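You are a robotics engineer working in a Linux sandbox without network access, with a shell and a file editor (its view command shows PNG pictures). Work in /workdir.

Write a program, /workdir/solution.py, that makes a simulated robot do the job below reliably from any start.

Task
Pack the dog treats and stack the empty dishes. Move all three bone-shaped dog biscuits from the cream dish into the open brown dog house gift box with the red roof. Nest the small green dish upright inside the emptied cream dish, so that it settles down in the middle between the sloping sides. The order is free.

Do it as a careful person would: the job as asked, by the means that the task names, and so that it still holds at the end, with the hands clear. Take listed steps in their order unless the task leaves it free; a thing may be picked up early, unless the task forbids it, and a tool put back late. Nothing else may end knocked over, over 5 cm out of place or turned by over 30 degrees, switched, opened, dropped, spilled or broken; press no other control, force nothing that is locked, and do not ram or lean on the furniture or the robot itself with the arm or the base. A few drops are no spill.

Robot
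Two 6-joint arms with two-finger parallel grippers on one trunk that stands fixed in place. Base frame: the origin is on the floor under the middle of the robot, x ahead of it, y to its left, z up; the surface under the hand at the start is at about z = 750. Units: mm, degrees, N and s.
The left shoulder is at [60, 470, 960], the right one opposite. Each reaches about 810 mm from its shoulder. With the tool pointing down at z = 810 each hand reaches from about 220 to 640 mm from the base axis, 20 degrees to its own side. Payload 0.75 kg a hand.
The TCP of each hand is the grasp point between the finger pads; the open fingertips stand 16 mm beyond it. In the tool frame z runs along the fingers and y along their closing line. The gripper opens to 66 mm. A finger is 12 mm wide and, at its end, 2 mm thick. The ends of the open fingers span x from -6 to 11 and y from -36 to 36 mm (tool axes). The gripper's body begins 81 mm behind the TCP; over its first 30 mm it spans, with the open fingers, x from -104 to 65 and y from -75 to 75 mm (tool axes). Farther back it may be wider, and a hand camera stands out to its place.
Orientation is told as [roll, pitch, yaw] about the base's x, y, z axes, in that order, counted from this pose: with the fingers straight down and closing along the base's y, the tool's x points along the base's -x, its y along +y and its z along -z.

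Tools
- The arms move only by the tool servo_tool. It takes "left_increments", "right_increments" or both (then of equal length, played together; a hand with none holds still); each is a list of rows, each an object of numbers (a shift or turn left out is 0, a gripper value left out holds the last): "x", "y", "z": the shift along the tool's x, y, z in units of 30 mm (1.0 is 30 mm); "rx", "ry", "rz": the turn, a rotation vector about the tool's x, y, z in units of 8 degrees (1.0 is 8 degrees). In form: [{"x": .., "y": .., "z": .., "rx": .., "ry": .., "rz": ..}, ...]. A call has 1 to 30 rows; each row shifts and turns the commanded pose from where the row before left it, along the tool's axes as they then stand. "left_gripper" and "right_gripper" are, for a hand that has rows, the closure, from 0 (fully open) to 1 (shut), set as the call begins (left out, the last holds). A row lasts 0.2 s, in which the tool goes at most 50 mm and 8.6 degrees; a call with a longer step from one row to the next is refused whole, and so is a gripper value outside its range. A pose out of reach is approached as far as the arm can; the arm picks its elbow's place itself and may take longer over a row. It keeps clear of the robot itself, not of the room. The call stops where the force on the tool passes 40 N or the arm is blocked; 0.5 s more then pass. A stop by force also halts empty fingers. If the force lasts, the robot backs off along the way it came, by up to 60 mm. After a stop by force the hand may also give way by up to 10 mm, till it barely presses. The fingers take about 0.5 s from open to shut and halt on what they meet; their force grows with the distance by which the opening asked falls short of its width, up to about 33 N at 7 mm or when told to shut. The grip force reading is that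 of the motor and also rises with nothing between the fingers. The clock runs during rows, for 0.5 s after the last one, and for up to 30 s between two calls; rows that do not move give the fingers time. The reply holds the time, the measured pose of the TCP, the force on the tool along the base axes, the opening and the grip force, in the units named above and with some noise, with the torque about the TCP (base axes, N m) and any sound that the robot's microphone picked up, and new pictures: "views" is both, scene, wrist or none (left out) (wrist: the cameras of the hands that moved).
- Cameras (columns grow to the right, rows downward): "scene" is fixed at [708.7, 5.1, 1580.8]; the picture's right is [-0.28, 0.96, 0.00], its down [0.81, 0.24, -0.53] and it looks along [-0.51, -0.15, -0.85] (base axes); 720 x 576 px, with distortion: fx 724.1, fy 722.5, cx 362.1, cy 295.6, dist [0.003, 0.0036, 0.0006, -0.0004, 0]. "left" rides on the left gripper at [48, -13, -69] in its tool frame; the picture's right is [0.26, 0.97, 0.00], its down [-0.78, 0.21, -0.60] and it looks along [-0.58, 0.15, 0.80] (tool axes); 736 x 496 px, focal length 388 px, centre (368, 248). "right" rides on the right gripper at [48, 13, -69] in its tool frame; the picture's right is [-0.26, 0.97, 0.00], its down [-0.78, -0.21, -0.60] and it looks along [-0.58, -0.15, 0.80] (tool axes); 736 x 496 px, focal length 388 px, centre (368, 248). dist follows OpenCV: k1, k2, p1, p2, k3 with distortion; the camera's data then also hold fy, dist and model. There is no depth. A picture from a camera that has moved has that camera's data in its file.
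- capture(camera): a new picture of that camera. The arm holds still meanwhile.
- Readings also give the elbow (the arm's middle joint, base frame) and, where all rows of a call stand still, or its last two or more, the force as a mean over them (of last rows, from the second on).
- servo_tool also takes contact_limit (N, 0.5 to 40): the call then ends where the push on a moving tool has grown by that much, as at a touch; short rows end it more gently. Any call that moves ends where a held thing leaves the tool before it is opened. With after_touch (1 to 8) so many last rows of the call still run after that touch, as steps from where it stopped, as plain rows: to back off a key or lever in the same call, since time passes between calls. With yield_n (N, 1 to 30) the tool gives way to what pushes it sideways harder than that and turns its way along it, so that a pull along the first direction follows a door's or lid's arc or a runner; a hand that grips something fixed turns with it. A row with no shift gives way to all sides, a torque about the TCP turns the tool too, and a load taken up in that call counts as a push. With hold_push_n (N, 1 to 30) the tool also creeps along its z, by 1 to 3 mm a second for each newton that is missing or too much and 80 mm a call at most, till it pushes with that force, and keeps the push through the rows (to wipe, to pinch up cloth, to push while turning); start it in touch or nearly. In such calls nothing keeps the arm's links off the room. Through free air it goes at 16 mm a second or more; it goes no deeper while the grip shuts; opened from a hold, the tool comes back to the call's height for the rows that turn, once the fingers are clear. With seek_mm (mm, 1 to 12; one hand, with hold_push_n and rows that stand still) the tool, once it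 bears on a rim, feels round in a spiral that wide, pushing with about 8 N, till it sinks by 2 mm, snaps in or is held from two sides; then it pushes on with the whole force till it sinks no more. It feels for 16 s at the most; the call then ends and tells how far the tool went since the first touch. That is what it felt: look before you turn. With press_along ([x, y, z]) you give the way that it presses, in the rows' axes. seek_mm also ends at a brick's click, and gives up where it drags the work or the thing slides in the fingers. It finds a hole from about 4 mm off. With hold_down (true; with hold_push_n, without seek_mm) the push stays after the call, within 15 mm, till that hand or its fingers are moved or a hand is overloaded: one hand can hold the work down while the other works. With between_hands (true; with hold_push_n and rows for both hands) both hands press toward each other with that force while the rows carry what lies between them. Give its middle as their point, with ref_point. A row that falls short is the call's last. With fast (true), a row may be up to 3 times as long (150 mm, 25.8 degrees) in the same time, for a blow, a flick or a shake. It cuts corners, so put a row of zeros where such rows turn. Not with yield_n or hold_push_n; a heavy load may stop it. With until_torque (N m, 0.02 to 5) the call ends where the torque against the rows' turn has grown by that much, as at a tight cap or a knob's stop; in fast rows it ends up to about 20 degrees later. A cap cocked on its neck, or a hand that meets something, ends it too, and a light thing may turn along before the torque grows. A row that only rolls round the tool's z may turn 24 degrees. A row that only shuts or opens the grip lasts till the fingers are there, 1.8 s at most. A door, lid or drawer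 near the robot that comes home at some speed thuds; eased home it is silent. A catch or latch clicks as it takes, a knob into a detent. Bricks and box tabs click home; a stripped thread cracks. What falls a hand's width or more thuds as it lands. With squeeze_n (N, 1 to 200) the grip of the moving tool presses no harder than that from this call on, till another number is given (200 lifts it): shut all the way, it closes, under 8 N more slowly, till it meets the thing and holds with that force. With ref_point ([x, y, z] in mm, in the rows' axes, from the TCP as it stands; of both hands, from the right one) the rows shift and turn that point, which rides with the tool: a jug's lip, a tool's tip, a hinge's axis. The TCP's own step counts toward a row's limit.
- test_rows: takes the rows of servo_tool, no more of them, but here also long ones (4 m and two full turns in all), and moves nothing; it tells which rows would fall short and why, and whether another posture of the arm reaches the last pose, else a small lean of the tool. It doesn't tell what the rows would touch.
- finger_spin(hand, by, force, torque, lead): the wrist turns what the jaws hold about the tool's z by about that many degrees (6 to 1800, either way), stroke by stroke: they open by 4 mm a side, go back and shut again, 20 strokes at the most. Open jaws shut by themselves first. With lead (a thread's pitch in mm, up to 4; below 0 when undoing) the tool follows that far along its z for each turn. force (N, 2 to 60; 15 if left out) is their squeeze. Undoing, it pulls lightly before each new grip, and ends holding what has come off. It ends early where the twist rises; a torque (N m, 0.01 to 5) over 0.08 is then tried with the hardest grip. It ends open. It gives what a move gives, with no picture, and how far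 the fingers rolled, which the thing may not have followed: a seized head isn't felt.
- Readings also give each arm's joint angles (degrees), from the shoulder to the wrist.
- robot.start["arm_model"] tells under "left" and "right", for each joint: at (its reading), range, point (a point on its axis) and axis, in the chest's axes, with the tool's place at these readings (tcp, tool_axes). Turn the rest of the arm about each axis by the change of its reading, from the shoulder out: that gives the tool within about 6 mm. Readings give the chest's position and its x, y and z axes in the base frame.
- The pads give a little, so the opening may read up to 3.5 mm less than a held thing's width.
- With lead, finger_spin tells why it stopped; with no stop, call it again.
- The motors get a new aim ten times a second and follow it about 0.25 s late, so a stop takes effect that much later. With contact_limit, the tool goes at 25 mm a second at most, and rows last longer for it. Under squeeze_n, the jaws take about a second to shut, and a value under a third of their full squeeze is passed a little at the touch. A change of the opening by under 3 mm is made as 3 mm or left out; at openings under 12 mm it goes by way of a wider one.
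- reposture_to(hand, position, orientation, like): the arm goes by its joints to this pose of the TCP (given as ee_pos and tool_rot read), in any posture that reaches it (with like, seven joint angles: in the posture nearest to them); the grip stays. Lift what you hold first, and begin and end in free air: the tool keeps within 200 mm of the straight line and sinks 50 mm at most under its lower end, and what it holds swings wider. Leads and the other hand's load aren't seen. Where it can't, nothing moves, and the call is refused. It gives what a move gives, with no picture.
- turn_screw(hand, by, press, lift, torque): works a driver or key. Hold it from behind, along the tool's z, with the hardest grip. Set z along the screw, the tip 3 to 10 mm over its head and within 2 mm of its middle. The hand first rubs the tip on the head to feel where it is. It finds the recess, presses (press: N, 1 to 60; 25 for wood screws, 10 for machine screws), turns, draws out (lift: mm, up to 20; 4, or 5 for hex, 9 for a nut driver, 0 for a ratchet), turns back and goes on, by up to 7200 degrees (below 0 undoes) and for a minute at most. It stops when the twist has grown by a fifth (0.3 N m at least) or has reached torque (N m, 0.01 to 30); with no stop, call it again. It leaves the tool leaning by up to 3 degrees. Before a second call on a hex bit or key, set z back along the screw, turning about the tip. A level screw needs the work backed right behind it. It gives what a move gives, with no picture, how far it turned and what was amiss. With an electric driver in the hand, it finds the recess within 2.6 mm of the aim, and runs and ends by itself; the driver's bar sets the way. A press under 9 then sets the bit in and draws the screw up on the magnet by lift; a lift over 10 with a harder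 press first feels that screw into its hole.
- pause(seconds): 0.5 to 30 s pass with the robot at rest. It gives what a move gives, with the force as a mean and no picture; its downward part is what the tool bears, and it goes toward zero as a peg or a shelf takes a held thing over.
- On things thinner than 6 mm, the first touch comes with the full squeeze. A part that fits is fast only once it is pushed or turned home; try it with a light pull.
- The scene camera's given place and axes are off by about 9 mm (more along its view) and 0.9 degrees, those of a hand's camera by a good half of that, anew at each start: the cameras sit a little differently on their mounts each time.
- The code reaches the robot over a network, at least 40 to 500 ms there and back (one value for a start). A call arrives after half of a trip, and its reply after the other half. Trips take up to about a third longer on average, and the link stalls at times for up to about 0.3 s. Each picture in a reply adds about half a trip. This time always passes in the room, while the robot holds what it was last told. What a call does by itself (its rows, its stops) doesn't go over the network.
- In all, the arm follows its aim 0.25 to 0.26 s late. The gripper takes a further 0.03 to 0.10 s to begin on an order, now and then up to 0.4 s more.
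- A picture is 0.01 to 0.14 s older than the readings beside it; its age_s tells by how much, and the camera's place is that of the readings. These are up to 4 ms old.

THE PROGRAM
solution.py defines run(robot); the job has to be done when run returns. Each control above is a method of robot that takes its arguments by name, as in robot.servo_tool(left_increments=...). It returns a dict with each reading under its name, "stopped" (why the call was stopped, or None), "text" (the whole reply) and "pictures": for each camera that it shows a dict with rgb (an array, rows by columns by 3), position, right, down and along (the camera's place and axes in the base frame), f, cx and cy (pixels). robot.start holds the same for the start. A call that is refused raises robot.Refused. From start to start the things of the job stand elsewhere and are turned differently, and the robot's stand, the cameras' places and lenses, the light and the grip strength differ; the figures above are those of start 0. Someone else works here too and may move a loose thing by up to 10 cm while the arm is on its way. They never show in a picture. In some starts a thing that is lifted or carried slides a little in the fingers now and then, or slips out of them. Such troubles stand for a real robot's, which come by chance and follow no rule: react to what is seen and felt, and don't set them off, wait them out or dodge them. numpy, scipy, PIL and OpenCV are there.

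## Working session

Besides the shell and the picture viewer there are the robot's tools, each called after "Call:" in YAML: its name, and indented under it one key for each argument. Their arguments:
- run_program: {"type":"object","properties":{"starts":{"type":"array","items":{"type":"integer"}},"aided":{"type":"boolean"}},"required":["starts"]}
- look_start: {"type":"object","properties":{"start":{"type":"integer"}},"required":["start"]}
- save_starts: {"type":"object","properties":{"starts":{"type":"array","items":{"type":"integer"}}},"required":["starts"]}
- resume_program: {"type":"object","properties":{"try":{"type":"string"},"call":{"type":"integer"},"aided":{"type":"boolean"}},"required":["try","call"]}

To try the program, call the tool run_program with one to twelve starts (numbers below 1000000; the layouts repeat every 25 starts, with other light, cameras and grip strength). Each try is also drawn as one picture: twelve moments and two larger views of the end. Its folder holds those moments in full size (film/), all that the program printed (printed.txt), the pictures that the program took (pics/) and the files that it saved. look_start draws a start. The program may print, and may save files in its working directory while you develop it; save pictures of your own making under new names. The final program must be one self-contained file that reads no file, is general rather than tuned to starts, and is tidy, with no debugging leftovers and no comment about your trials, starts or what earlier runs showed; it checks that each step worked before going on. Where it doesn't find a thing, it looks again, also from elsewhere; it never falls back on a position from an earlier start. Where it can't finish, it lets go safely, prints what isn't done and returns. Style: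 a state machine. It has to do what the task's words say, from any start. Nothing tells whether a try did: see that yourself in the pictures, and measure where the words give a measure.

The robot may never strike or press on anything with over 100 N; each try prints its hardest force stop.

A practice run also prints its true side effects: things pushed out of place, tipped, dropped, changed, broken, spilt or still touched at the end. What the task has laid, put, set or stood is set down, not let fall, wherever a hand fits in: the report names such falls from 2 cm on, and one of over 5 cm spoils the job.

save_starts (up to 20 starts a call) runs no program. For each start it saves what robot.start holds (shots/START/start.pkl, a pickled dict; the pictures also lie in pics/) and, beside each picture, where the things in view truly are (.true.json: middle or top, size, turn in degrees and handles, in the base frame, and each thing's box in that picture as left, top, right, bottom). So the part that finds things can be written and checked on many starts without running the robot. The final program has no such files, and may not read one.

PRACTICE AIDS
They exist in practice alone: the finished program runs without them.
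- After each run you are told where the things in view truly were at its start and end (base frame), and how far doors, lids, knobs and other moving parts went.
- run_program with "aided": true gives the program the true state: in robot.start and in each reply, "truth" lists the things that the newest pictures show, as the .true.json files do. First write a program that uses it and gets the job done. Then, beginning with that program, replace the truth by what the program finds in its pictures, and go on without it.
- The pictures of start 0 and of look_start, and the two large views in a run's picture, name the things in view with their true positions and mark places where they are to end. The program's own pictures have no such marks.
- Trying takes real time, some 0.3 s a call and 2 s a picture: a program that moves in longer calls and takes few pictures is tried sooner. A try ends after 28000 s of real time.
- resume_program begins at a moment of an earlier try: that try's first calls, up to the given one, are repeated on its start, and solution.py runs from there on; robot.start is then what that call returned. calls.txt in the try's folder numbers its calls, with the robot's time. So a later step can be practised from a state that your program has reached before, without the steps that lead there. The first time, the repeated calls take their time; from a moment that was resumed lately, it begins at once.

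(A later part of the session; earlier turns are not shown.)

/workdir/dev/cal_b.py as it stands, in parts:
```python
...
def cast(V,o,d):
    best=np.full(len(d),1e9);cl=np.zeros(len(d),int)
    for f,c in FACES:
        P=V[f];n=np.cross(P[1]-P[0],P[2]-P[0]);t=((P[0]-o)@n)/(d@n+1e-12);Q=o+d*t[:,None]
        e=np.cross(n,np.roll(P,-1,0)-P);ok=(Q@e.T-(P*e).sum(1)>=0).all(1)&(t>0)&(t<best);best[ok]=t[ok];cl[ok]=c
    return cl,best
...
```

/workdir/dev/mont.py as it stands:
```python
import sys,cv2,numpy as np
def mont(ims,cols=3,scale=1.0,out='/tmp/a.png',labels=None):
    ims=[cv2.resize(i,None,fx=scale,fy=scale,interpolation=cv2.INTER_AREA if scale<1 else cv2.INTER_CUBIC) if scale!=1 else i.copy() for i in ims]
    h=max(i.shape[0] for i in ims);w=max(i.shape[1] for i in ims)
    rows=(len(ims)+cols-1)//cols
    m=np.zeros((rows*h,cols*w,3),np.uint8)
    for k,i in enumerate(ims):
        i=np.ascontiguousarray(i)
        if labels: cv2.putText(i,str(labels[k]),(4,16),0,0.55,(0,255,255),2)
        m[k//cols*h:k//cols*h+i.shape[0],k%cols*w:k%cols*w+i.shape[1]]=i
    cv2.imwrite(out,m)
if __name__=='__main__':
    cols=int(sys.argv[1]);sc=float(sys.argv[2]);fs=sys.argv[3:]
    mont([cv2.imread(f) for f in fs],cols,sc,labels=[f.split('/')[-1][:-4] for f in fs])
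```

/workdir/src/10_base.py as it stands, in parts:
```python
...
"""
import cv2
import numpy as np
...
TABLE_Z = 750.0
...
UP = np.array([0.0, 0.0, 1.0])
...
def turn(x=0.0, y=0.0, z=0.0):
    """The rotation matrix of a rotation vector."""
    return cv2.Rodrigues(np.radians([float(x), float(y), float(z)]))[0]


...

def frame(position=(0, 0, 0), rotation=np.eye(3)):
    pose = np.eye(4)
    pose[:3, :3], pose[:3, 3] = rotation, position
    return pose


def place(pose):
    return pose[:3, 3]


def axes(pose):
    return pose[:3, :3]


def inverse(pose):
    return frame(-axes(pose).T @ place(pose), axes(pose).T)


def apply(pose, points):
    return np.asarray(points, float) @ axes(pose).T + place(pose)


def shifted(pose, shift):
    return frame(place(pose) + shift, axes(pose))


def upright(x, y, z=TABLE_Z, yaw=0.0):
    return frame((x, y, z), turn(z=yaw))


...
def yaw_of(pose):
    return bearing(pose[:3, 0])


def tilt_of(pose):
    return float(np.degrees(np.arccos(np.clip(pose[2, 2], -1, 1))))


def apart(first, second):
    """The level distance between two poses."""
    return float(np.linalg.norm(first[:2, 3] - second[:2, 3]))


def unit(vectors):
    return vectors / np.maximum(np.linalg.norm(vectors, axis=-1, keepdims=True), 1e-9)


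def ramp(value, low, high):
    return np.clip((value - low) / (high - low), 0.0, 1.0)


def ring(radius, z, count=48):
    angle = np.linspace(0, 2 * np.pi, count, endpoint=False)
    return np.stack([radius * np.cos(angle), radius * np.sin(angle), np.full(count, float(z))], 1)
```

View /tmp/a.png

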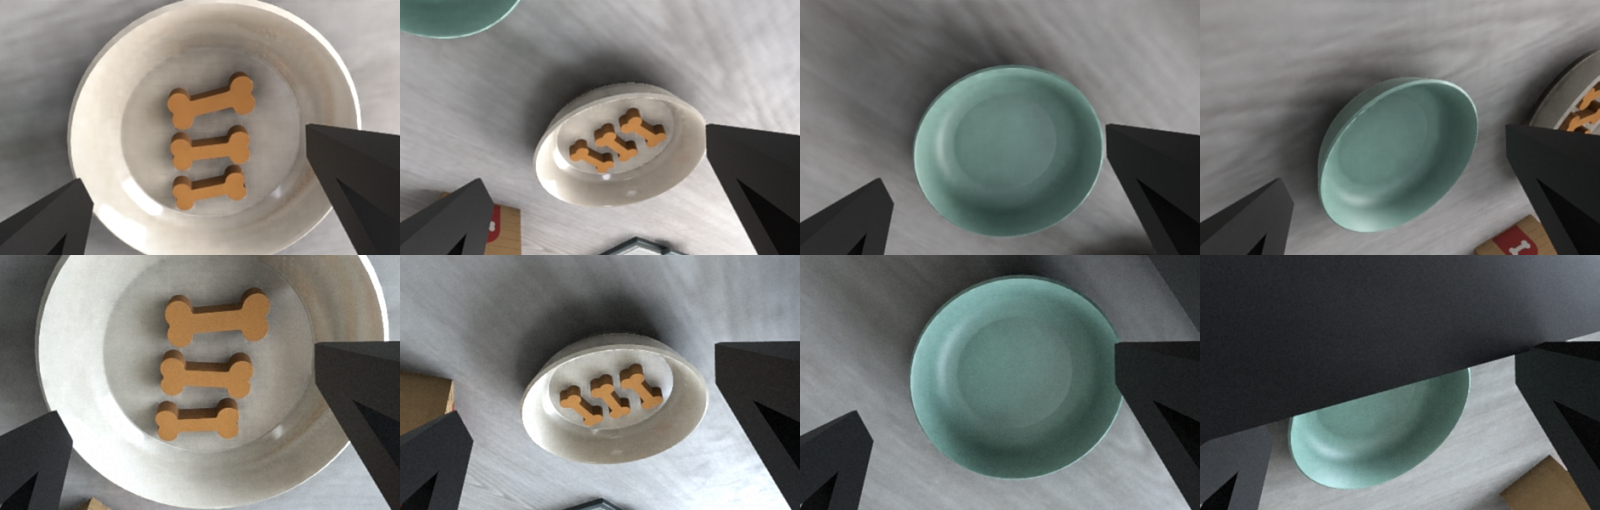

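```bash
cd /workdir && cat > src/20_vision.py <<'E'


# ---------------------------------------------------------------------------- pictures

class View:
    """A picture with its camera, and maps of how well each pixel has each thing's colour."""

    def __init__(self, picture, pose, cast):
        self.pose = pose
        self.focal = np.array([picture["f"], picture.get("fy", picture["f"])], float)
        self.centre = np.array([picture["cx"], picture["cy"]], float) - 0.5
        self.rgb, reddish, yellowish = hues(picture)
        reddish, yellowish = reddish - cast[0], yellowish - cast[1]
        lit = ramp(self.rgb.max(axis=2), 20, 35)
        self.colours = {
            "red": ramp(reddish, 0.45, 0.7) * ramp(-yellowish, -0.4, -0.2) * lit,
            "kraft": ramp(yellowish, 0.12, 0.25) * ramp(reddish, 0.05, 0.15),
            "warm": ramp(reddish + yellowish, 0.2, 0.45),
            "biscuit": ramp(reddish + yellowish, 0.45, 0.7) * ramp(yellowish, 0.22, 0.36) * lit,
            "green": ramp(-reddish, 0.08, 0.17) * ramp(yellowish, -0.14, -0.06) * lit,
            "dark": 1 - ramp(self.rgb[..., 1] / np.percentile(self.rgb[..., 1], 75), 0.3, 0.62),
        }
        self.free = np.zeros(self.rgb.shape[:2], np.uint8)
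        self.free[4:-4, 4:-4] = 1

    def project(self, points):
        seen = apply(inverse(self.pose), points)
        return seen[..., :2] / np.maximum(seen[..., 2:], 1.0) * self.focal + self.centre

    def rays(self, pixels):
        return unit(np.c_[(pixels - self.centre) / self.focal, np.ones(len(pixels))] @ axes(self.pose).T)

    def scale_at(self, point):
        """Pixels to the millimetre."""
        return self.focal[0] / max(apply(inverse(self.pose), point)[2], 30.0)

    def hide(self, points, border=5):
        """Leave out the part of the picture that a convex body covers."""
        hull = cv2.convexHull(self.project(points).astype(np.int32))
        cv2.fillConvexPoly(self.free, hull, 0)
        cv2.polylines(self.free, [hull], True, 0, 2 * border)

    def shows(self, pixels):
        return read(self.free, pixels, cv2.INTER_NEAREST) > 0

    def flatten(self, near, radius, z, step):
        """A square grid of places on a level plane, and their pixels."""
        line = np.arange(-radius, radius + step, step)
        x, y = np.meshgrid(near[0] + line, near[1] + line)
        places = np.stack([x, y, np.full(x.shape, z)], -1)
        return places, self.project(places)

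    def edges(self, pixels, normals, colour, reach):
        """How far along each normal the best edge lies at which the colour ends, and its strength."""
        steps = np.arange(-np.ceil(reach) - 3, np.ceil(reach) + 3.1, 0.5)
        lines = pixels[:, None] + steps[:, None] * normals[:, None]
        along = read(self.rgb, lines)
        change = np.linalg.norm(along[:, 8:-4] - along[:, 4:-8], axis=2)
        steps = steps[6:-6]
        worth = np.minimum(change, 25 + 0.1 * change) * np.exp(-0.5 * (steps / reach) ** 2)
        worth[:, [0, -1]] = 0
        worth[:, 1:-1] *= (change[:, 1:-1] >= change[:, :-2]) & (change[:, 1:-1] > change[:, 2:])
        if colour:
            match = read(self.colours[colour], lines)
            fall = match[:, :-12] - match[:, 12:]
            worth *= fall > 0.4 * fall.max(axis=1, keepdims=True) + 0.05
        rows, best = np.arange(len(pixels)), np.clip(worth.argmax(axis=1), 1, len(steps) - 2)
        before, peak, after = (change[rows, best + k] for k in (-1, 0, 1))
        fine = 0.25 * (before - after) / np.minimum(before - 2 * peak + after, -1e-6)
        return steps[best] + np.clip(fine, -0.5, 0.5), worth[rows, best]


def read(image, pixels, blend=cv2.INTER_LINEAR):
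    grid = np.asarray(pixels, np.float32)
    if grid.ndim == 2:
        return read(image, grid[None], blend)[0]
    return cv2.remap(image, grid[..., 0], grid[..., 1], blend)


def hues(picture):
    rgb = cv2.GaussianBlur(np.asarray(picture["rgb"], np.float32), (0, 0), 0.8)
    level = np.log(rgb + 4)
    return rgb, level[..., 0] - level[..., 1], level[..., 1] - level[..., 2]


def colour_cast(picture):
    """The hue that the grey table has in this camera."""
    rgb, reddish, yellowish = hues(picture)
    grey = (rgb[..., 1] > np.percentile(rgb[..., 1], 55)) & (abs(reddish) < 0.25) & (abs(yellowish) < 0.25)
    return (float(np.median(reddish[grey])), float(np.median(yellowish[grey]))) if grey.any() else (0.0, 0.0)


def camera_pose(picture):
    basis = np.stack([picture["right"], picture["down"], picture["along"]], 1)
    return frame(picture["position"], Rotation.from_matrix(basis).as_matrix())


def peaks(score, least, spacing, most):
    """The highest separate maxima of a map, as (row, column)."""
    score, found = score.copy(), []
    while len(found) < most and score.max() > least:
        row, column = np.unravel_index(score.argmax(), score.shape)
        found.append((row, column))
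        cv2.circle(score, (int(column), int(row)), spacing, -1.0, -1)
    return found


# ---------------------------------------------------------------------------- outline fitting

Sighting = namedtuple("Sighting", "pose support shown")


def fit(view, shape, guess, spread, reach):
    """Move a shape till its outline lies on the picture's edges.

    spread is the doubt in the guess's place and turn (base axes), reach that in its outline.
    The result tells what part of the outline is in view, and what part of that has an edge.
    """
    pose, change = guess, np.zeros(6)
    stiffness = 1.0 / np.square(np.asarray(spread, float))
    scale = view.scale_at(place(guess))
    least = max(2.0, 0.8 * scale)
    for span in np.geomspace(max(reach * scale, least), least, 6).tolist() + [least, None]:
        points, normals, colours = shape.outline(view, pose)
        pixels = view.project(apply(pose, points))
        shown = view.shows(pixels) if len(points) else np.zeros(0, bool)
        if shown.sum() < 10:
            return Sighting(guess, 0.0, 0.0)
        offset, strength = np.zeros((2, len(points)))
        for colour in set(colours[shown]):
            part = shown & (colours == colour)
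            offset[part], strength[part] = view.edges(pixels[part], normals[part], colour, span or 2 * least)
        found = strength > 5
        if span is None:
            return Sighting(pose, (found & (abs(offset) < 0.7 * least)).sum() / shown.sum(), shown.mean())
        points, normals = points[found], normals[found]
        targets = pixels[found] + normals * offset[found, None]
        for _ in range(3):
            places = apply(pose, points)
            pixels = view.project(places)
            miss = ((targets - pixels) * normals).sum(axis=1)
            slope = np.stack([((view.project(places + 0.01 * way) - pixels) * normals).sum(axis=1) / 0.01
                              for way in np.eye(3)], 1)
            slope = np.c_[slope, np.radians(np.cross(places - place(pose), slope))]
            weight = 1.0 / (1.0 + (3.0 * miss / span) ** 2) / (0.5 * span) ** 2
            change += np.linalg.solve(slope.T * weight @ slope + np.diag(stiffness),
                                      slope.T @ (weight * miss) - stiffness * change)
            pose = frame(place(guess) + change[:3], turn(*change[3:]) @ axes(guess))


def hull_outline(view, pose, corners, count):
    """Points spread along the outline of a convex body, with their outward normals in the picture."""
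    places = apply(pose, corners)
    pixels, depth = view.project(places), np.maximum(apply(inverse(view.pose), places)[:, 2], 1.0)
    hull = cv2.convexHull(pixels.astype(np.float32), returnPoints=False)[:, 0]
    sides = pixels[np.roll(hull, -1)] - pixels[hull]
    ends = np.r_[0, np.cumsum(np.linalg.norm(sides, axis=1))]
    at = np.interp((np.arange(count) + 0.5) / count * ends[-1], ends, np.arange(len(ends)))
    side, part = at.astype(int), at % 1
    first, second = hull[side], np.roll(hull, -1)[side]
    part = (part * depth[first] / (part * depth[first] + (1 - part) * depth[second]))[:, None]
    return corners[first] * (1 - part) + corners[second] * part, unit(sides[side])[:, ::-1] * [1, -1]


def across(view, pose, points, tangents):
    """Normals, in the picture, of edges that run through points along tangents."""
    step = view.project(apply(pose, points + 0.1 * tangents)) - view.project(apply(pose, points))
    return unit(step)[:, ::-1] * [1, -1]
E
cat > src/25_things.py <<'E'


# ---------------------------------------------------------------------------- the things

class Fingers:
    """The outline of the finger ends, in the tool frame."""

    SECTIONS = ((16.0, -0.9, 9.1, 0.0, 1.6), (-24.0, -15.0, 17.1, 3.7, 18.9), (-50.0, -27.0, 29.0, 6.0, 27.0))

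    def __init__(self, opening):
        self.both = [np.array([(x, side * (opening / 2 + y), z) for z, *span in self.SECTIONS
                               for x in span[:2] for y in span[2:]]) for side in (1, -1)]

    def outline(self, view, pose):
        parts = [hull_outline(view, pose, finger[:8], 200) for finger in self.both]
        points, normals = (np.concatenate(part) for part in zip(*parts))
        end = points[:, 2] > -15
        return points[end], normals[end], np.full(end.sum(), "dark")


class Dish:
    """A round dish. Its origin is the middle of its underside; wall is (radius, height) outside."""

    def __init__(self, wall, floor, colour):
        self.wall, self.floor, self.colour = np.array(wall, float), floor, colour
        self.radius, self.height = self.wall[-1]
        self.corners = np.concatenate([ring(radius, z, 72) for radius, z in wall])
        heights = np.linspace(floor, self.height, 5)
        self.solid = np.concatenate([ring(self.radius_at(z) - 1, z, 64) for z in heights])

    def radius_at(self, z):
        return float(np.interp(z, self.wall[:, 1], self.wall[:, 0]))

    def outline(self, view, pose):
        points, normals = hull_outline(view, pose, self.corners, 140)
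        return points, normals, np.full(len(points), self.colour)

    def guesses(self, view, near, radius):
        """Places at which the picture has a circle as wide as the rim."""
        step = 2.0
        places, pixels = view.flatten(near, radius + self.radius + 10, TABLE_Z + self.height, step)
        shown = view.shows(pixels).astype(np.float32)
        flat = read(cv2.GaussianBlur(view.rgb, (0, 0), 0.5 * view.scale_at(near)), pixels)
        dx, dy = (cv2.Sobel(flat, cv2.CV_32F, *order) / 8 for order in ((1, 0), (0, 1)))
        weight = shown / ((dx * dx + dy * dy).sum(axis=2) + 25)
        line = np.arange(-np.ceil(self.radius / step) - 4, np.ceil(self.radius / step) + 5) * step
        x, y = np.meshgrid(line, line)
        band = np.exp(-0.5 * ((np.hypot(x, y) - self.radius + 1) / 2.0) ** 2)
        band, angle = band / band.sum(), 2 * np.arctan2(y, x)
        score = correlate((dx * dx - dy * dy).sum(axis=2) * weight, band * np.cos(angle))
        score += correlate(2 * (dx * dy).sum(axis=2) * weight, band * np.sin(angle))
        score /= np.maximum(correlate(shown, band), 0.5)
        if self.colour:
            disc = np.hypot(x, y) < self.radius
            score += correlate(read(view.colours[self.colour], pixels) * shown, disc / disc.sum()) - 0.4
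        score[np.linalg.norm(places[..., :2] - near[:2], axis=2) > radius] = 0
        return [upright(*places[at][:2]) for at in peaks(score, 0.15, 8, 4)]

    def looks_right(self, view, pose):
        pixels = view.project(apply(pose, ring(self.radius - 7, self.height - 2)))
        pixels = pixels[view.shows(pixels)]
        if len(pixels) < 8:
            return False
        if self.colour:
            return read(view.colours[self.colour], pixels).mean() > 0.4
        return read(view.colours["dark"] + view.colours["red"] + view.colours["green"], pixels).mean() < 0.5


class Biscuit:
    """A flat bone, long along x. Its origin is its middle."""

    KNOB, KNOB_AT, WAIST, THICKNESS = 4.7, np.array([13.9, 3.6]), 3.5, 9.0
    LENGTH, WIDTH = 2 * (KNOB_AT + KNOB)

    def __init__(self):
        ways = ring(1.0, 0.0, 20)
        knobs = [np.r_[self.KNOB_AT * (x, y), 0] + self.KNOB * ways for x in (1, -1) for y in (1, -1)]
        waist = np.array([(x, y * self.WAIST, 0) for x in np.linspace(-7, 7, 7) for y in (1, -1)])
        rim, ways = np.concatenate(knobs + [waist]), np.concatenate([ways] * 4 + [unit(waist * (0, 1, 0))])
        outer = self.outside(rim + 1.2 * ways) > 1.0
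        self.rim, self.ways = rim[outer], ways[outer]
        self.corners = np.concatenate([self.rim + UP * side * self.THICKNESS / 2 for side in (1, -1)])
        self.solid = self.corners[::3]

    def outside(self, points):
        """How far points lie outside the bone's shape, seen from above."""
        quarter = np.abs(points[..., :2])
        bar = np.maximum(quarter[..., 0] - self.KNOB_AT[0], quarter[..., 1] - self.WAIST)
        return np.minimum(np.linalg.norm(quarter - self.KNOB_AT, axis=-1) - self.KNOB, bar)

    def outline(self, view, pose):
        eye = apply(inverse(pose), place(view.pose))
        points, ways = self.corners, np.concatenate([self.ways] * 2)
        faces, sight = unit(points * UP), eye - points
        edge = ((faces * sight).sum(axis=1) > 0) != ((ways * sight).sum(axis=1) > 0)
        passing = points + 0.5 * (ways + faces) + unit(sight) * np.linspace(-14, 14, 15)[:, None, None]
        edge &= ~((abs(passing[..., 2]) < self.THICKNESS / 2) & (self.outside(passing) < 0)).any(axis=0)
        points, ways, faces = points[edge], ways[edge], faces[edge]
        normals = across(view, pose, points, np.cross(UP, ways))
        outward = view.project(apply(pose, points + ways + faces)) - view.project(apply(pose, points))
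        normals *= np.sign((normals * outward).sum(axis=1, keepdims=True))
        return points, normals, np.full(len(points), "biscuit")

    def guesses(self, view, near, radius):
        """Places and turns at which a bar of the right colour and size lies clear of others."""
        places, pixels = view.flatten(near, radius + 30, TABLE_Z + 9, 1.5)
        match = read(view.colours["biscuit"], pixels) * view.shows(pixels)
        line = np.arange(-18, 19) * 1.5
        grid = np.stack([*np.meshgrid(line, line), np.zeros((37, 37))], -1)
        yaws, scores = np.arange(0, 180, 12.0), []
        for yaw in yaws:
            distance = self.outside(grid @ turn(z=yaw))
            body, halo = distance < 0, (distance > 2.5) & (distance < 6.5)
            scores.append(correlate(match, body / body.sum() - 1.1 * halo / halo.sum()))
        best, score = np.argmax(scores, axis=0), np.max(scores, axis=0)
        return [upright(*places[at], yaws[best[at]]) for at in peaks(score, 0.33, 7, 10)]

    def looks_right(self, view, pose):
        spine = np.linspace(-15, 15, 11)[:, None] * (1, 0, 0)
        return read(view.colours["biscuit"], view.project(apply(pose, spine))).mean() > 0.6


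class Box:
    """The dog house. Its origin is on the table under the ridge, which runs along x.

    The half of the roof over -y is folded back over the other half and leaves the opening.
    """

    HALF_WIDTH, HALF_DEPTH, EAVES, RIDGE, TOP = 37.5, 32.0, 54.0, 86.5, 112.0
    FACES = ((0, 1, 2, 3, 4), (5, 6, 7, 8, 9), (0, 5, 9, 4), (1, 6, 7, 2), (0, 1, 6, 5),
             (10, 11, 12, 13), (14, 15, 16, 17))
    KRAFT, RED = 1, 2

    def __init__(self):
        depth = self.HALF_DEPTH
        gable = ((-depth, 0), (depth, 0), (depth, self.EAVES), (0, self.RIDGE), (-depth, self.EAVES))
        corners = [(x, y, z) for x in (-self.HALF_WIDTH, self.HALF_WIDTH) for y, z in gable]
        for y, z in ((38.7, 49.5), (49.5, 111.7)):
            corners += [(-43.4, 0, 88.3), (43.4, 0, 88.3), (43.4, y, z), (-43.4, y, z)]
        self.corners = np.array(corners)
        pairs = sorted({tuple(sorted((face[k], face[k - 1]))) for face in self.FACES for k in range(len(face))})
        first, second = np.repeat(np.array(pairs).T, 14, axis=1)
        part = np.tile((np.arange(14) + 0.5) / 14, len(pairs))[:, None]
        self.tangents = self.corners[second] - self.corners[first]
        self.points = self.corners[first] + part * self.tangents
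        self.kinds = np.where(first < 10, self.KRAFT, self.RED)
        inner = [self.corners[list(face)].mean(axis=0) * (1 - share) + self.corners[corner] * share
                 for face in self.FACES for corner in face for share in (0.25, 0.5, 0.75)]
        self.solid = np.concatenate([self.points, self.corners, inner])

    def hits(self, view, pose, pixels):
        """The kind of face that each pixel shows (0 for none), and how far off it is."""
        eye, rays = apply(inverse(pose), place(view.pose)), view.rays(pixels) @ axes(pose)
        kind, nearest = np.zeros(len(rays), int), np.full(len(rays), 1e6)
        for face in self.FACES:
            corners = self.corners[list(face)]
            normal = np.cross(corners[1] - corners[0], corners[2] - corners[0])
            distance = (corners[0] - eye) @ normal / (rays @ normal + 1e-9)
            inward = np.cross(normal, np.roll(corners, -1, axis=0) - corners)
            within = (eye + rays * distance[:, None]) @ inward.T >= (corners * inward).sum(axis=1)
            hit = within.all(axis=1) & (distance > 0) & (distance < nearest)
            kind[hit], nearest[hit] = self.KRAFT if face[0] < 10 else self.RED, distance[hit]
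        return kind, nearest

    def outline(self, view, pose):
        places = apply(pose, self.points)
        pixels, normals = view.project(places), across(view, pose, self.points, unit(self.tangents))
        (left, left_off), (right, right_off), (far_left, _), (far_right, _) = (
            self.hits(view, pose, pixels + normals * step) for step in (0.3, -0.3, 3.0, -3.0))
        edge = (left != right) & (far_left == left) & (far_right == right)
        edge &= np.maximum(left, right) == self.kinds
        edge &= np.minimum(left_off, right_off) > np.linalg.norm(places - place(view.pose), axis=1) - 2.5
        normals = normals * np.where(left > right, -1, 1)[:, None]
        return self.points[edge], normals[edge], np.where(self.kinds[edge] == self.RED, "red", "warm")

    def guesses(self, view, near, radius):
        """Around each large red patch, the places and turns that best explain the colours."""
        places, pixels = view.flatten(near, radius + 70, TABLE_Z + 95, 3.0)
        red = read(view.colours["red"], pixels) * view.shows(pixels) > 0.5
        _, _, sizes, middles = cv2.connectedComponentsWithStats(red.astype(np.uint8))
        votes = {kind: ((2 * view.colours[name] - 1) * view.free).astype(np.float32)
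                 for kind, name in ((self.KRAFT, "kraft"), (self.RED, "red"))}
        shifts = view.flatten((0, 0), 54, 0.0, 6.0)[0].reshape(-1, 3)
        ranked = []
        for patch in 1 + np.argsort(-sizes[1:, 4])[:2]:
            if sizes[patch, 4] < 80:
                break
            middle = places[int(middles[patch, 1]), int(middles[patch, 0])]
            grid = view.flatten((0, 0), 100, 0.0, 6.0)[0].reshape(-1, 3)[:, :2] * view.scale_at(middle)
            grid += view.project(middle - 40 * UP)
            for yaw in range(0, 360, 12):
                pose = upright(*middle[:2], yaw=yaw)
                kind, distance = self.hits(view, pose, grid)
                surface = place(view.pose) + view.rays(grid) * distance[:, None]
                score = sum(read(votes[each], view.project(surface[kind == each] + shifts[:, None])).sum(axis=1)
                            for each in votes if (kind == each).any()) + np.zeros(len(shifts))
                ranked.append((score.max(), shifted(pose, shifts[score.argmax()])))
        ranked.sort(key=lambda entry: -entry[0])
        return [pose for score, pose in ranked[:4] if score > 30]

    def looks_right(self, view, pose):
        return tilt_of(pose) < 12


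def correlate(image, kernel):
    return cv2.filter2D(image.astype(np.float32), -1, kernel.astype(np.float32), borderType=cv2.BORDER_CONSTANT)


BOX, BISCUIT = Box(), Biscuit()
CREAM = Dish(((41.0, 0.0), (50.0, 13.0), (61.0, 30.5), (61.0, 32.0)), floor=6.5, colour="")
GREEN = Dish(((26.0, 0.0), (36.0, 8.0), (41.5, 17.0), (44.5, 27.5), (44.5, 29.0)), floor=4.0, colour="green")


def find(view, shape, near, radius, spread):
    """Every sighting of a shape within a radius of a place, the best first."""
    sightings = [fit(view, shape, guess, spread, 3.0 if shape is BISCUIT else 7.0)
                 for guess in shape.guesses(view, np.asarray(near, float), radius)]
    sightings = [each for each in sightings if believable(view, shape, each)]
    return sorted(sightings, key=lambda each: -each.support * np.sqrt(each.shown))


def believable(view, shape, sighting):
    return sighting.support > 0.5 and sighting.shown > 0.3 and shape.looks_right(view, sighting.pose)
E
sed -i 's/^import cv2$/from collections import namedtuple\n\nimport cv2/' src/10_base.py
cat > dev/lib.py <<'E'
import glob,json,pickle,sys,time
sys.path.insert(0,'/workdir/dev')
from mont import mont
for _f in sorted(glob.glob('/workdir/src/*.py')): exec(compile(open(_f).read(),_f,'exec'))
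np.set_printoptions(precision=1,suppress=True,linewidth=200)
def load(f):
    c=json.load(open(f[:-4]+'.json'));c={k:np.array(v) if isinstance(v,list) else v for k,v in c.items()}
    c['rgb']=cv2.imread(f)[...,::-1].copy();return c
def truth(s):
    T=json.load(open(f'/workdir/shots/{s%25}/pics/000_scene.true.json'))['things'];o={}
    for t in T: o.setdefault(t['name'],[]).append(t)
    r=o['gift box roof'][0];b=o['dog house gift box'][0];c=o['treat dish'][0];g=o['bead dish'][0]
    return dict(box=upright(*r['pivot'][:2],750,b['yaw']),cream=upright(*c['centre'][:2],750,c['yaw']),green=upright(*g['centre'][:2],750,g['yaw']),bis=[upright(*t['centre'][:2],761.2,t['yaw']) for t in o['dog biscuit']])
def draw(im,uv,col=(0,255,0),S=1):
    for p in uv: cv2.circle(im,tuple(np.round((np.clip(p,-5000,5000)*S+(S-1)/2)*8).astype(int).tolist()),7,col,-1,cv2.LINE_AA,3)
def overlay(im,v,shape,pose,col=(0,255,0),S=1):
    uv=v.project(apply(pose,shape.outline(v,pose)[0]));draw(im,uv[v.shows(uv)],col,S)
wrap=lambda a,p=360:(a+p/2)%p-p/2
E
cat > dev/t_scene.py <<'E'
from dev.lib import *
for s in range(40):
    c=pickle.load(open(f'shots/{s}/start.pkl','rb'))['pictures']['scene'];T=truth(s);t0=time.time()
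    v=View(c,camera_pose(c),colour_cast(c));out=f'{s:2d}'
    for n,sh in(('box',BOX),('cream',CREAM),('green',GREEN)):
        r=find(v,sh,(450,-30,750),450,(15,15,.5,.3,.3,15))
        if not r: out+=f' | {n} NONE';continue
        a=r[0];out+=f' | {n} {apart(a.pose,T[n]):4.1f} '+(f'{wrap(yaw_of(a.pose)-yaw_of(T[n])):4.1f} ' if n=='box' else '')+f'{a.support:.2f} {a.shown:.2f}'
        o=[x.support for x in r if apart(x.pose,a.pose)>10 or (n=='box' and abs(wrap(yaw_of(x.pose)-yaw_of(a.pose)))>5)]
        if o: out+=f' alt{max(o):.2f}'
    r=find(v,BISCUIT,(450,-30,750),450,(5,5,.5,.5,.5,15))
    out+=' | '+' '.join(f'{min(apart(a.pose,b) for b in T["bis"]):.0f}/{a.support:.2f}' for a in r)
    print(out,f'{time.time()-t0:.1f}s')
E
python3 -m dev.t_scene
```

```text
 0 | box 15.6 -0.5 0.98 1.00 | cream 16.0 0.92 1.00 alt0.61 | green 15.0 1.00 1.00 | 17/0.95 16/0.95 17/0.88 27/0.54 1.0s
 1 | box  9.3 -0.8 0.99 1.00 alt0.59 | cream  8.0 0.87 1.00 alt0.55 | green  9.6 0.58 1.00 | 11/1.00 11/1.00 11/0.98 1.0s
 2 | box 11.6  1.0 0.97 1.00 | cream  9.3 0.96 1.00 alt0.61 | green  7.7 0.95 1.00 | 12/0.95 10/0.93 10/0.88 154/0.60 10/0.57 120/0.57 11/0.55 138/0.53 129/0.51 1.0s
 3 | box 11.3  0.6 0.99 0.99 | cream 13.7 0.94 1.00 alt0.58 | green 10.7 0.96 1.00 | 8/0.88 17/0.84 7/0.74 12/0.61 12/0.55 1.0s
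 4 | box  5.0  0.5 0.96 1.00 | cream  3.8 1.00 1.00 alt0.59 | green  7.0 0.88 1.00 | 5/0.88 6/0.88 6/0.81 17/0.60 14/0.57 0.9s
 5 | box  2.3  0.8 0.97 1.00 | cream  1.2 0.99 1.00 alt0.66 | green  3.0 0.91 1.00 | 3/0.95 3/0.91 3/0.88 13/0.64 16/0.53 1.0s
 6 | box  8.9  1.5 0.97 1.00 | cream  2.9 0.84 1.00 alt0.69 | green  2.0 0.81 1.00 | 6/0.90 6/0.88 6/0.81 13/0.57 13/0.55 15/0.55 14/0.55 1.2s
 7 | box 20.9  1.2 1.00 1.00 | cream 19.8 0.81 1.00 | green 22.4 0.96 1.00 | 4/1.00 19/1.00 4/0.97 16/0.56 16/0.51 0.9s
 8 | box  9.6 -1.9 0.79 1.00 | cream 11.0 0.71 1.00 alt0.64 | green  5.8 0.71 1.00 | 8/1.00 8/0.96 7/0.87 13/0.59 9/0.53 15/0.52 1.2s
 9 | box  1.8  1.4 0.81 1.00 | cream 10.4 0.89 1.00 alt0.64 | green 15.6 0.79 1.00 | 8/1.00 8/1.00 8/0.98 14/0.54 14/0.52 1.0s
10 | box 20.1 -1.1 0.81 1.00 | cream 22.0 0.74 1.00 alt0.61 | green 16.9 0.75 1.00 | 5/0.94 19/0.92 6/0.89 15/0.58 14/0.57 1.2s
11 | box 29.8  1.6 0.89 1.00 | cream 31.8 0.93 1.00 alt0.68 | green 24.7 0.87 1.00 | 14/0.88 35/0.86 14/0.79 19/0.53 6/0.52 0.9s
12 | box 22.5  1.2 0.97 1.00 alt0.56 | cream 23.0 0.92 1.00 | green 21.2 0.87 1.00 | 21/1.00 6/1.00 6/1.00 13/0.56 20/0.53 1.2s
13 | box 20.1  0.3 0.81 0.96 | cream 23.9 1.00 1.00 alt0.58 | green 21.7 0.95 1.00 | 24/0.97 18/0.96 18/0.93 0.9s
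14 | box  3.0  0.8 0.83 1.00 alt0.62 | cream  4.0 0.93 1.00 alt0.53 | green  7.6 0.83 1.00 | 8/0.91 8/0.88 8/0.78 12/0.55 0.9s
15 | box 10.1 -0.9 0.93 1.00 | cream 13.4 0.83 1.00 | green 19.3 0.97 1.00 | 15/1.00 15/1.00 15/0.98 27/0.60 1.0s
16 | box 12.2 -0.2 0.99 1.00 | cream 15.2 0.80 1.00 | green 18.7 0.96 1.00 | 17/1.00 17/1.00 16/0.96 26/0.57 0.9s
17 | box  4.8 -0.4 1.00 1.00 | cream  7.1 1.00 1.00 alt0.51 | green  5.2 0.92 1.00 | 6/0.90 6/0.88 6/0.78 22/0.59 11/0.58 21/0.54 11/0.53 0.9s
18 | box 12.6 -0.1 0.99 1.00 | cream 12.9 0.84 1.00 alt0.59 | green 13.2 0.99 1.00 | 17/0.91 6/0.90 6/0.83 15/0.62 15/0.60 13/0.60 15/0.57 0.9s
19 | box 17.8 -0.4 0.97 1.00 | cream 18.3 1.00 1.00 alt0.57 | green 20.0 0.94 1.00 | 20/0.98 19/0.97 19/0.95 33/0.52 0.8s
20 | box 16.3  0.7 0.98 1.00 | cream 16.5 0.96 1.00 alt0.71 | green 17.3 0.99 1.00 | 8/0.95 15/0.95 8/0.93 12/0.66 14/0.64 11/0.57 11/0.57 106/0.52 0.9s
21 | box  8.3  0.1 0.99 1.00 | cream  9.7 0.83 1.00 alt0.55 | green 13.4 0.96 1.00 | 13/0.86 13/0.84 13/0.79 26/0.54 1.1s
22 | box 10.6 -0.3 0.99 1.00 | cream  6.2 0.85 1.00 alt0.58 | green  6.8 0.85 1.00 | 10/1.00 10/0.98 9/0.96 19/0.53 9/0.53 19/0.53 519/0.52 9/0.52 0.9s
23 | box  9.3  1.2 1.00 1.00 alt0.57 | cream 11.6 0.93 1.00 alt0.61 | green 15.3 0.94 1.00 | 15/1.00 14/0.98 15/0.98 8/0.55 29/0.55 0.9s
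24 | box 13.3  0.2 0.89 1.00 | cream 16.7 0.94 1.00 alt0.53 | green 14.4 0.85 1.00 | 13/0.91 14/0.86 15/0.78 6/0.61 19/0.52 0.9s
25 | box 18.2  1.3 0.97 1.00 | cream 21.0 0.70 1.00 | green 12.9 0.89 1.00 | 16/0.90 17/0.88 17/0.81 1/0.62 2/0.55 29/0.53 1.1s
26 | box  9.5 -0.7 0.99 1.00 | cream  8.7 0.79 1.00 alt0.61 | green 11.8 0.90 1.00 | 11/1.00 11/0.98 11/0.98 5/0.53 0.9s
27 | box 21.7  0.3 0.98 0.86 | cream 26.3 0.76 1.00 alt0.54 | green 26.3 0.95 1.00 | 27/0.95 8/0.95 8/0.88 1.0s
28 | box  9.8  0.3 0.95 1.00 | cream 10.7 0.95 1.00 alt0.61 | green  9.9 0.82 1.00 | 14/0.98 14/0.98 14/0.94 6/0.59 29/0.57 6/0.53 29/0.52 0.9s
29 | box  9.0  1.4 0.94 1.00 | cream 10.6 0.86 1.00 alt0.58 | green 15.6 0.96 1.00 | 14/1.00 13/1.00 13/0.93 24/0.59 0.9s
30 | box 15.9 -0.1 0.99 1.00 | cream 16.9 0.91 1.00 alt0.58 | green 17.3 0.99 1.00 | 19/0.95 19/0.95 19/0.88 29/0.63 3/0.62 0.9s
31 | box 21.5 -0.7 0.70 1.00 | cream 30.9 0.56 1.00 alt0.55 | green NONE | 26/1.00 27/1.00 27/1.00 35/0.55 39/0.52 0.9s
32 | box 13.2  0.5 0.97 0.67 | cream 19.4 0.84 1.00 alt0.54 | green 21.1 0.79 1.00 | 14/0.91 14/0.91 14/0.84 23/0.57 5/0.55 0.9s
33 | box 12.7  0.6 0.96 1.00 | cream 20.0 0.81 1.00 alt0.66 | green 17.3 0.67 1.00 | 15/0.91 16/0.88 16/0.86 29/0.61 12/0.60 25/0.53 1.0s
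34 | box 16.2 -0.1 0.97 1.00 | cream 13.0 0.92 1.00 alt0.66 | green  9.7 0.98 1.00 | 11/0.91 11/0.90 11/0.83 21/0.62 6/0.60 20/0.59 7/0.57 280/0.52 0.9s
35 | box 17.1  0.6 0.99 1.00 | cream 18.2 0.96 1.00 alt0.51 | green 18.0 0.91 1.00 | 17/0.90 18/0.90 18/0.83 11/0.55 11/0.52 0.9s
36 | box  4.5  0.6 0.66 0.98 | cream 10.5 0.58 1.00 alt0.58 | green 13.0 0.79 1.00 | 10/0.96 8/0.95 9/0.90 0.9s
37 | box  3.9 -0.7 0.89 0.93 | cream  1.3 0.76 1.00 alt0.51 | green  1.9 0.99 1.00 | 4/0.79 2/0.79 3/0.63 0.9s
38 | box  6.1 -0.3 0.98 1.00 | cream 10.3 1.00 1.00 alt0.64 | green  9.7 0.89 1.00 | 8/0.93 9/0.91 8/0.86 22/0.60 7/0.60 110/0.52 0.8s
39 | box 25.1 -0.5 0.98 1.00 | cream 20.2 0.73 1.00 alt0.72 | green 18.5 0.98 1.00 | 8/1.00 8/1.00 23/1.00 11/0.55 22/0.52 1.1s
```

```bash
cd /workdir && ls src dev && cat > dev/t_show.py <<'E'
from dev.lib import *
ims=[]
for s in map(int,sys.argv[1:]):
    c=pickle.load(open(f'shots/{s}/start.pkl','rb'))['pictures']['scene'];T=truth(s)
    v=View(c,camera_pose(c),colour_cast(c));im=cv2.resize(c['rgb'][...,::-1],None,fx=2,fy=2,interpolation=cv2.INTER_CUBIC)
    for n,sh in(('box',BOX),('cream',CREAM),('green',GREEN)):
        r=find(v,sh,(450,-30,750),450,(15,15,.5,.3,.3,15))
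        for k,a in enumerate(r[:1]): overlay(im,v,sh,a.pose,(0,255,0) if k==0 else (255,0,0),2)
    c=np.clip(v.project(np.array([420,-90,770.]))*2-[370,300],0,[700,552]).astype(int)
    ims.append(im[c[1]:c[1]+600,c[0]:c[0]+740])
mont(ims,2,1,labels=sys.argv[1:])
E
python3 -m dev.t_show 31 36 39 8
```

```text
dev:
arm0.py
cal_b.py
cal_d.py
cal_f.py
data.py
e1.py
e2.py
e3.py
e4.py
exp_base.py
kin.py
lib.py
mont.py
mounts.pkl
t_scene.py
util.py
v0.py

src:
10_base.py
20_vision.py
25_things.py
```

View /tmp/a.png

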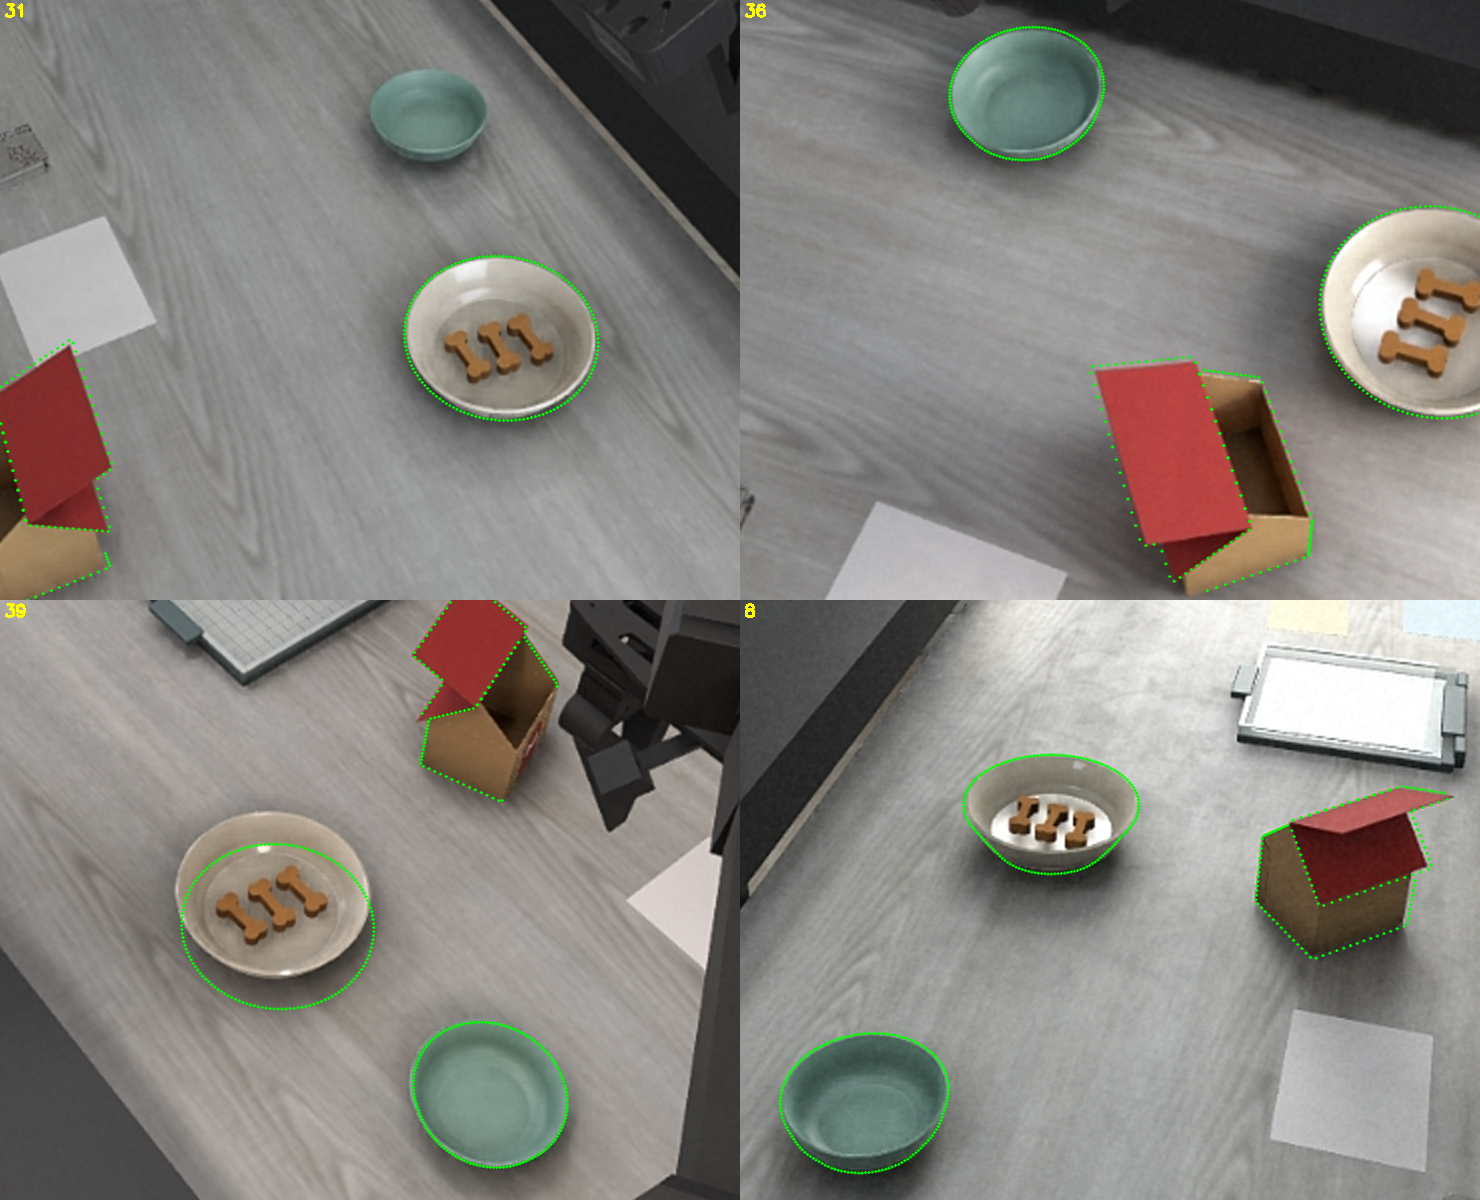

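```bash
cd /workdir && python3 - <<'E'
import re
p='src/20_vision.py';s=open(p).read()
s=s.replace("""        found = strength > 5
        if span is None:
            return Sighting(pose, (found & (abs(offset) < 0.7 * least)).sum() / shown.sum(), shown.mean())
""","""        if span is None:
            met = ramp(strength, 4, 14) * ramp(-abs(offset) / least, -1.0, -0.5)
            return Sighting(pose, met.sum() / shown.sum(), shown.mean())
        found = strength > 6
""")
open(p,'w').write(s)
p='src/25_things.py';s=open(p).read()
s=s[:s.index("def find(")]+'''def find(view, shape, near, radius, spread):
    """Every separate sighting of a shape within a radius of a place, the best first."""
    sightings = [fit(view, shape, guess, spread, shape.REACH)
                 for guess in shape.guesses(view, np.asarray(near, float), radius)]
    kept = []
    for each in sorted(sightings, key=lambda each: -each.support * np.sqrt(each.shown)):
        if believable(view, shape, each) and not any(shape.same(each.pose, other.pose) for other in kept):
            kept.append(each)
    return kept


def believable(view, shape, sighting):
    return sighting.support > shape.SUPPORT and sighting.shown > 0.3 and shape.looks_right(view, sighting.pose)
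'''
s=s.replace('''    def __init__(self, wall, floor, colour):
''','''    REACH, SUPPORT = 7.0, 0.45

    def __init__(self, wall, floor, colour):
''')
s=s.replace('''    def looks_right(self, view, pose):
        pixels = view.project(apply(pose, ring(''','''    def same(self, first, second):
        return apart(first, second) < self.radius

    def looks_right(self, view, pose):
        pixels = view.project(apply(pose, ring(''')
s=s.replace('''    LENGTH, WIDTH = 2 * (KNOB_AT + KNOB)
''','''    LENGTH, WIDTH = 2 * (KNOB_AT + KNOB)
    REACH, SUPPORT = 3.0, 0.6
''')
s=s.replace('''    def looks_right(self, view, pose):
        spine''','''    def same(self, first, second):
        return self.outside(apply(inverse(first), place(second))) < 2.0

    def looks_right(self, view, pose):
        spine''')
s=s.replace('''    KRAFT, RED = 1, 2
''','''    KRAFT, RED = 1, 2
    REACH, SUPPORT = 7.0, 0.55
''')
s=s.replace('''    def looks_right(self, view, pose):
        return tilt_of''','''    def same(self, first, second):
        return apart(first, second) < 2 * self.HALF_DEPTH

    def looks_right(self, view, pose):
        return tilt_of''')
open(p,'w').write(s)
E
sed -i 's/(15,15,.5,.3,.3,15)/(15,15,12,.7,.7,15)/; s/(5,5,.5,.5,.5,15)/(5,5,3,.5,.5,15)/' dev/t_scene.py dev/t_show.py; python3 -m dev.t_scene | cut -c1-170
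```

```text
 0 | box 16.2 -0.5 0.98 1.00 | cream 15.6 0.92 1.00 alt0.56 | green 13.7 0.99 1.00 | 17/0.95 17/0.95 17/0.88 0.9s
 1 | box  8.4 -1.2 0.99 1.00 alt0.61 | cream  4.0 0.89 1.00 | green 13.6 0.57 1.00 | 11/1.00 12/1.00 11/0.99 0.8s
 2 | box 12.1  1.0 0.98 1.00 | cream 12.1 0.97 1.00 | green 13.4 0.96 1.00 | 13/0.95 10/0.93 10/0.88 10/0.60 0.8s
 3 | box 10.1  0.6 0.98 0.99 | cream  3.3 0.95 1.00 alt0.52 | green 12.3 0.96 1.00 | 7/0.88 17/0.86 7/0.76 0.8s
 4 | box 10.1  0.4 0.99 1.00 | cream  3.7 1.00 1.00 | green 13.4 0.99 1.00 | 6/0.88 6/0.88 6/0.79 0.8s
 5 | box  6.3  0.3 0.96 1.00 | cream  1.0 0.99 1.00 | green  9.3 0.98 1.00 | 3/0.95 3/0.91 3/0.88 0.8s
 6 | box 12.8  1.2 0.97 1.00 | cream 10.7 0.98 1.00 alt0.48 | green 14.2 0.93 1.00 | 7/0.90 6/0.89 6/0.81 14/0.63 1.0s
 7 | box 22.4  1.6 1.00 1.00 | cream 23.2 1.00 1.00 | green 22.5 0.96 1.00 | 4/1.00 19/1.00 4/0.97 0.8s
 8 | box 10.3 -0.9 0.94 1.00 | cream 13.9 0.79 1.00 alt0.58 | green 19.1 0.92 1.00 | 7/1.00 7/0.96 7/0.87 0.9s
 9 | box 13.6  0.9 0.99 1.00 | cream  8.7 0.93 1.00 alt0.62 | green 12.5 0.82 1.00 | 8/1.00 8/1.00 8/0.99 0.9s
10 | box 17.7 -1.0 0.92 1.00 | cream 18.4 0.80 1.00 alt0.45 | green 15.9 0.77 1.00 | 6/0.93 19/0.93 6/0.89 0.9s
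11 | box 22.3  1.1 0.93 1.00 | cream 25.3 0.97 1.00 | green 31.8 0.93 1.00 | 14/0.89 35/0.86 14/0.79 0.8s
12 | box 19.9  1.0 0.96 1.00 alt0.58 | cream 26.4 0.91 1.00 | green 12.9 0.91 1.00 | 20/1.00 6/1.00 6/1.00 1.0s
13 | box 21.0  0.3 0.97 0.96 | cream 22.5 1.00 1.00 | green 24.6 0.98 1.00 | 18/0.96 24/0.96 18/0.93 0.8s
14 | box 14.7  0.8 0.98 1.00 | cream  5.3 0.93 1.00 | green 16.5 0.94 1.00 | 9/0.91 10/0.89 9/0.78 0.8s
15 | box  5.6 -1.1 0.99 1.00 | cream  9.1 0.94 1.00 | green 11.8 0.98 1.00 | 15/1.00 15/1.00 15/0.99 0.8s
16 | box 11.4 -0.5 0.99 1.00 | cream 12.1 0.87 1.00 alt0.46 | green 14.5 0.95 1.00 | 16/1.00 16/1.00 16/0.96 0.8s
17 | box  5.2 -0.6 1.00 1.00 | cream  8.9 0.99 1.00 | green  7.6 0.98 1.00 | 6/0.89 6/0.88 6/0.78 0.8s
18 | box 12.2  0.0 0.98 1.00 | cream 13.8 0.87 1.00 | green 17.5 0.98 1.00 | 17/0.91 6/0.89 6/0.83 15/0.62 15/0.61 0.8s
19 | box 19.2 -0.3 0.98 1.00 | cream 17.6 1.00 1.00 | green 24.4 0.97 1.00 | 20/1.00 20/0.97 20/0.95 0.8s
20 | box 19.7  0.7 0.99 1.00 | cream 16.7 0.96 1.00 alt0.46 | green 12.8 0.99 1.00 | 15/0.95 8/0.94 8/0.93 12/0.66 13/0.65 0.8s
21 | box  8.9 -0.1 1.00 1.00 | cream 14.0 0.84 1.00 | green 17.1 0.97 1.00 | 13/0.86 13/0.83 13/0.79 1.0s
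22 | box 10.4  0.5 0.99 1.00 | cream  6.6 0.90 1.00 | green 17.3 0.88 1.00 | 11/1.00 11/0.98 10/0.96 0.8s
23 | box  7.6  0.9 1.00 1.00 | cream  6.3 0.93 1.00 alt0.51 | green 12.9 0.93 1.00 | 15/1.00 14/0.98 15/0.98 0.8s
24 | box 14.1 -0.2 0.88 1.00 | cream 16.7 0.93 1.00 | green 13.4 0.96 1.00 | 14/0.92 15/0.86 15/0.77 0.8s
25 | box  8.5  0.2 0.98 1.00 | cream 17.8 0.92 1.00 | green  5.3 0.92 1.00 | 16/0.89 16/0.88 15/0.83 1.0s
26 | box  9.0 -0.8 0.98 1.00 | cream 10.5 1.00 1.00 | green 10.2 0.90 1.00 | 11/1.00 11/0.99 11/0.98 0.8s
27 | box 22.1  0.1 0.98 0.86 | cream 22.8 0.97 1.00 | green 28.0 0.96 1.00 | 28/0.97 8/0.95 8/0.88 0.8s
28 | box 13.4 -0.2 0.95 1.00 | cream  9.4 0.92 1.00 | green 18.3 0.93 1.00 | 14/0.99 15/0.98 14/0.93 7/0.63 0.8s
29 | box 11.5  1.4 0.99 1.00 | cream  9.1 0.86 1.00 alt0.50 | green 15.5 0.97 1.00 | 14/1.00 14/1.00 14/0.93 24/0.60 0.8s
30 | box 15.6 -0.3 0.98 1.00 | cream 17.6 0.91 1.00 alt0.49 | green 18.2 0.97 1.00 | 19/0.95 19/0.93 19/0.88 2/0.63 29/0.62 0.8s
31 | box 11.3 -0.3 0.99 1.00 | cream 18.3 1.00 1.00 | green 12.1 0.95 1.00 | 26/1.00 25/1.00 26/0.98 0.8s
32 | box  8.9  0.1 0.99 0.68 | cream 15.1 0.90 1.00 | green  0.9 0.97 1.00 | 13/0.91 14/0.91 13/0.84 0.8s
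33 | box  9.3  0.9 0.94 1.00 | cream 12.6 0.87 1.00 | green  9.5 0.80 1.00 | 15/0.92 16/0.87 15/0.84 0.8s
34 | box 17.7  0.1 0.96 1.00 | cream 13.4 0.96 1.00 | green  7.9 0.97 1.00 | 11/0.91 11/0.91 11/0.83 21/0.67 6/0.60 0.8s
35 | box 15.6  0.7 0.99 1.00 | cream 19.3 0.95 1.00 | green 18.2 0.93 1.00 | 17/0.91 17/0.89 17/0.83 0.8s
36 | box  3.6  0.6 1.00 0.98 | cream  2.5 1.00 1.00 | green  1.3 0.89 1.00 | 9/0.96 7/0.95 8/0.92 0.8s
37 | box 11.5 -0.5 0.96 0.92 | cream  3.2 0.83 1.00 | green  3.2 0.98 1.00 | 2/0.80 3/0.79 3/0.64 0.8s
38 | box  6.4 -0.3 0.99 1.00 | cream 10.4 1.00 1.00 | green  8.6 0.99 1.00 | 8/0.93 9/0.91 8/0.88 0.8s
39 | box 17.0 -0.1 0.99 1.00 | cream 13.0 1.00 1.00 | green 18.5 0.97 1.00 | 8/1.00 23/0.99 8/0.99 1.0s
```

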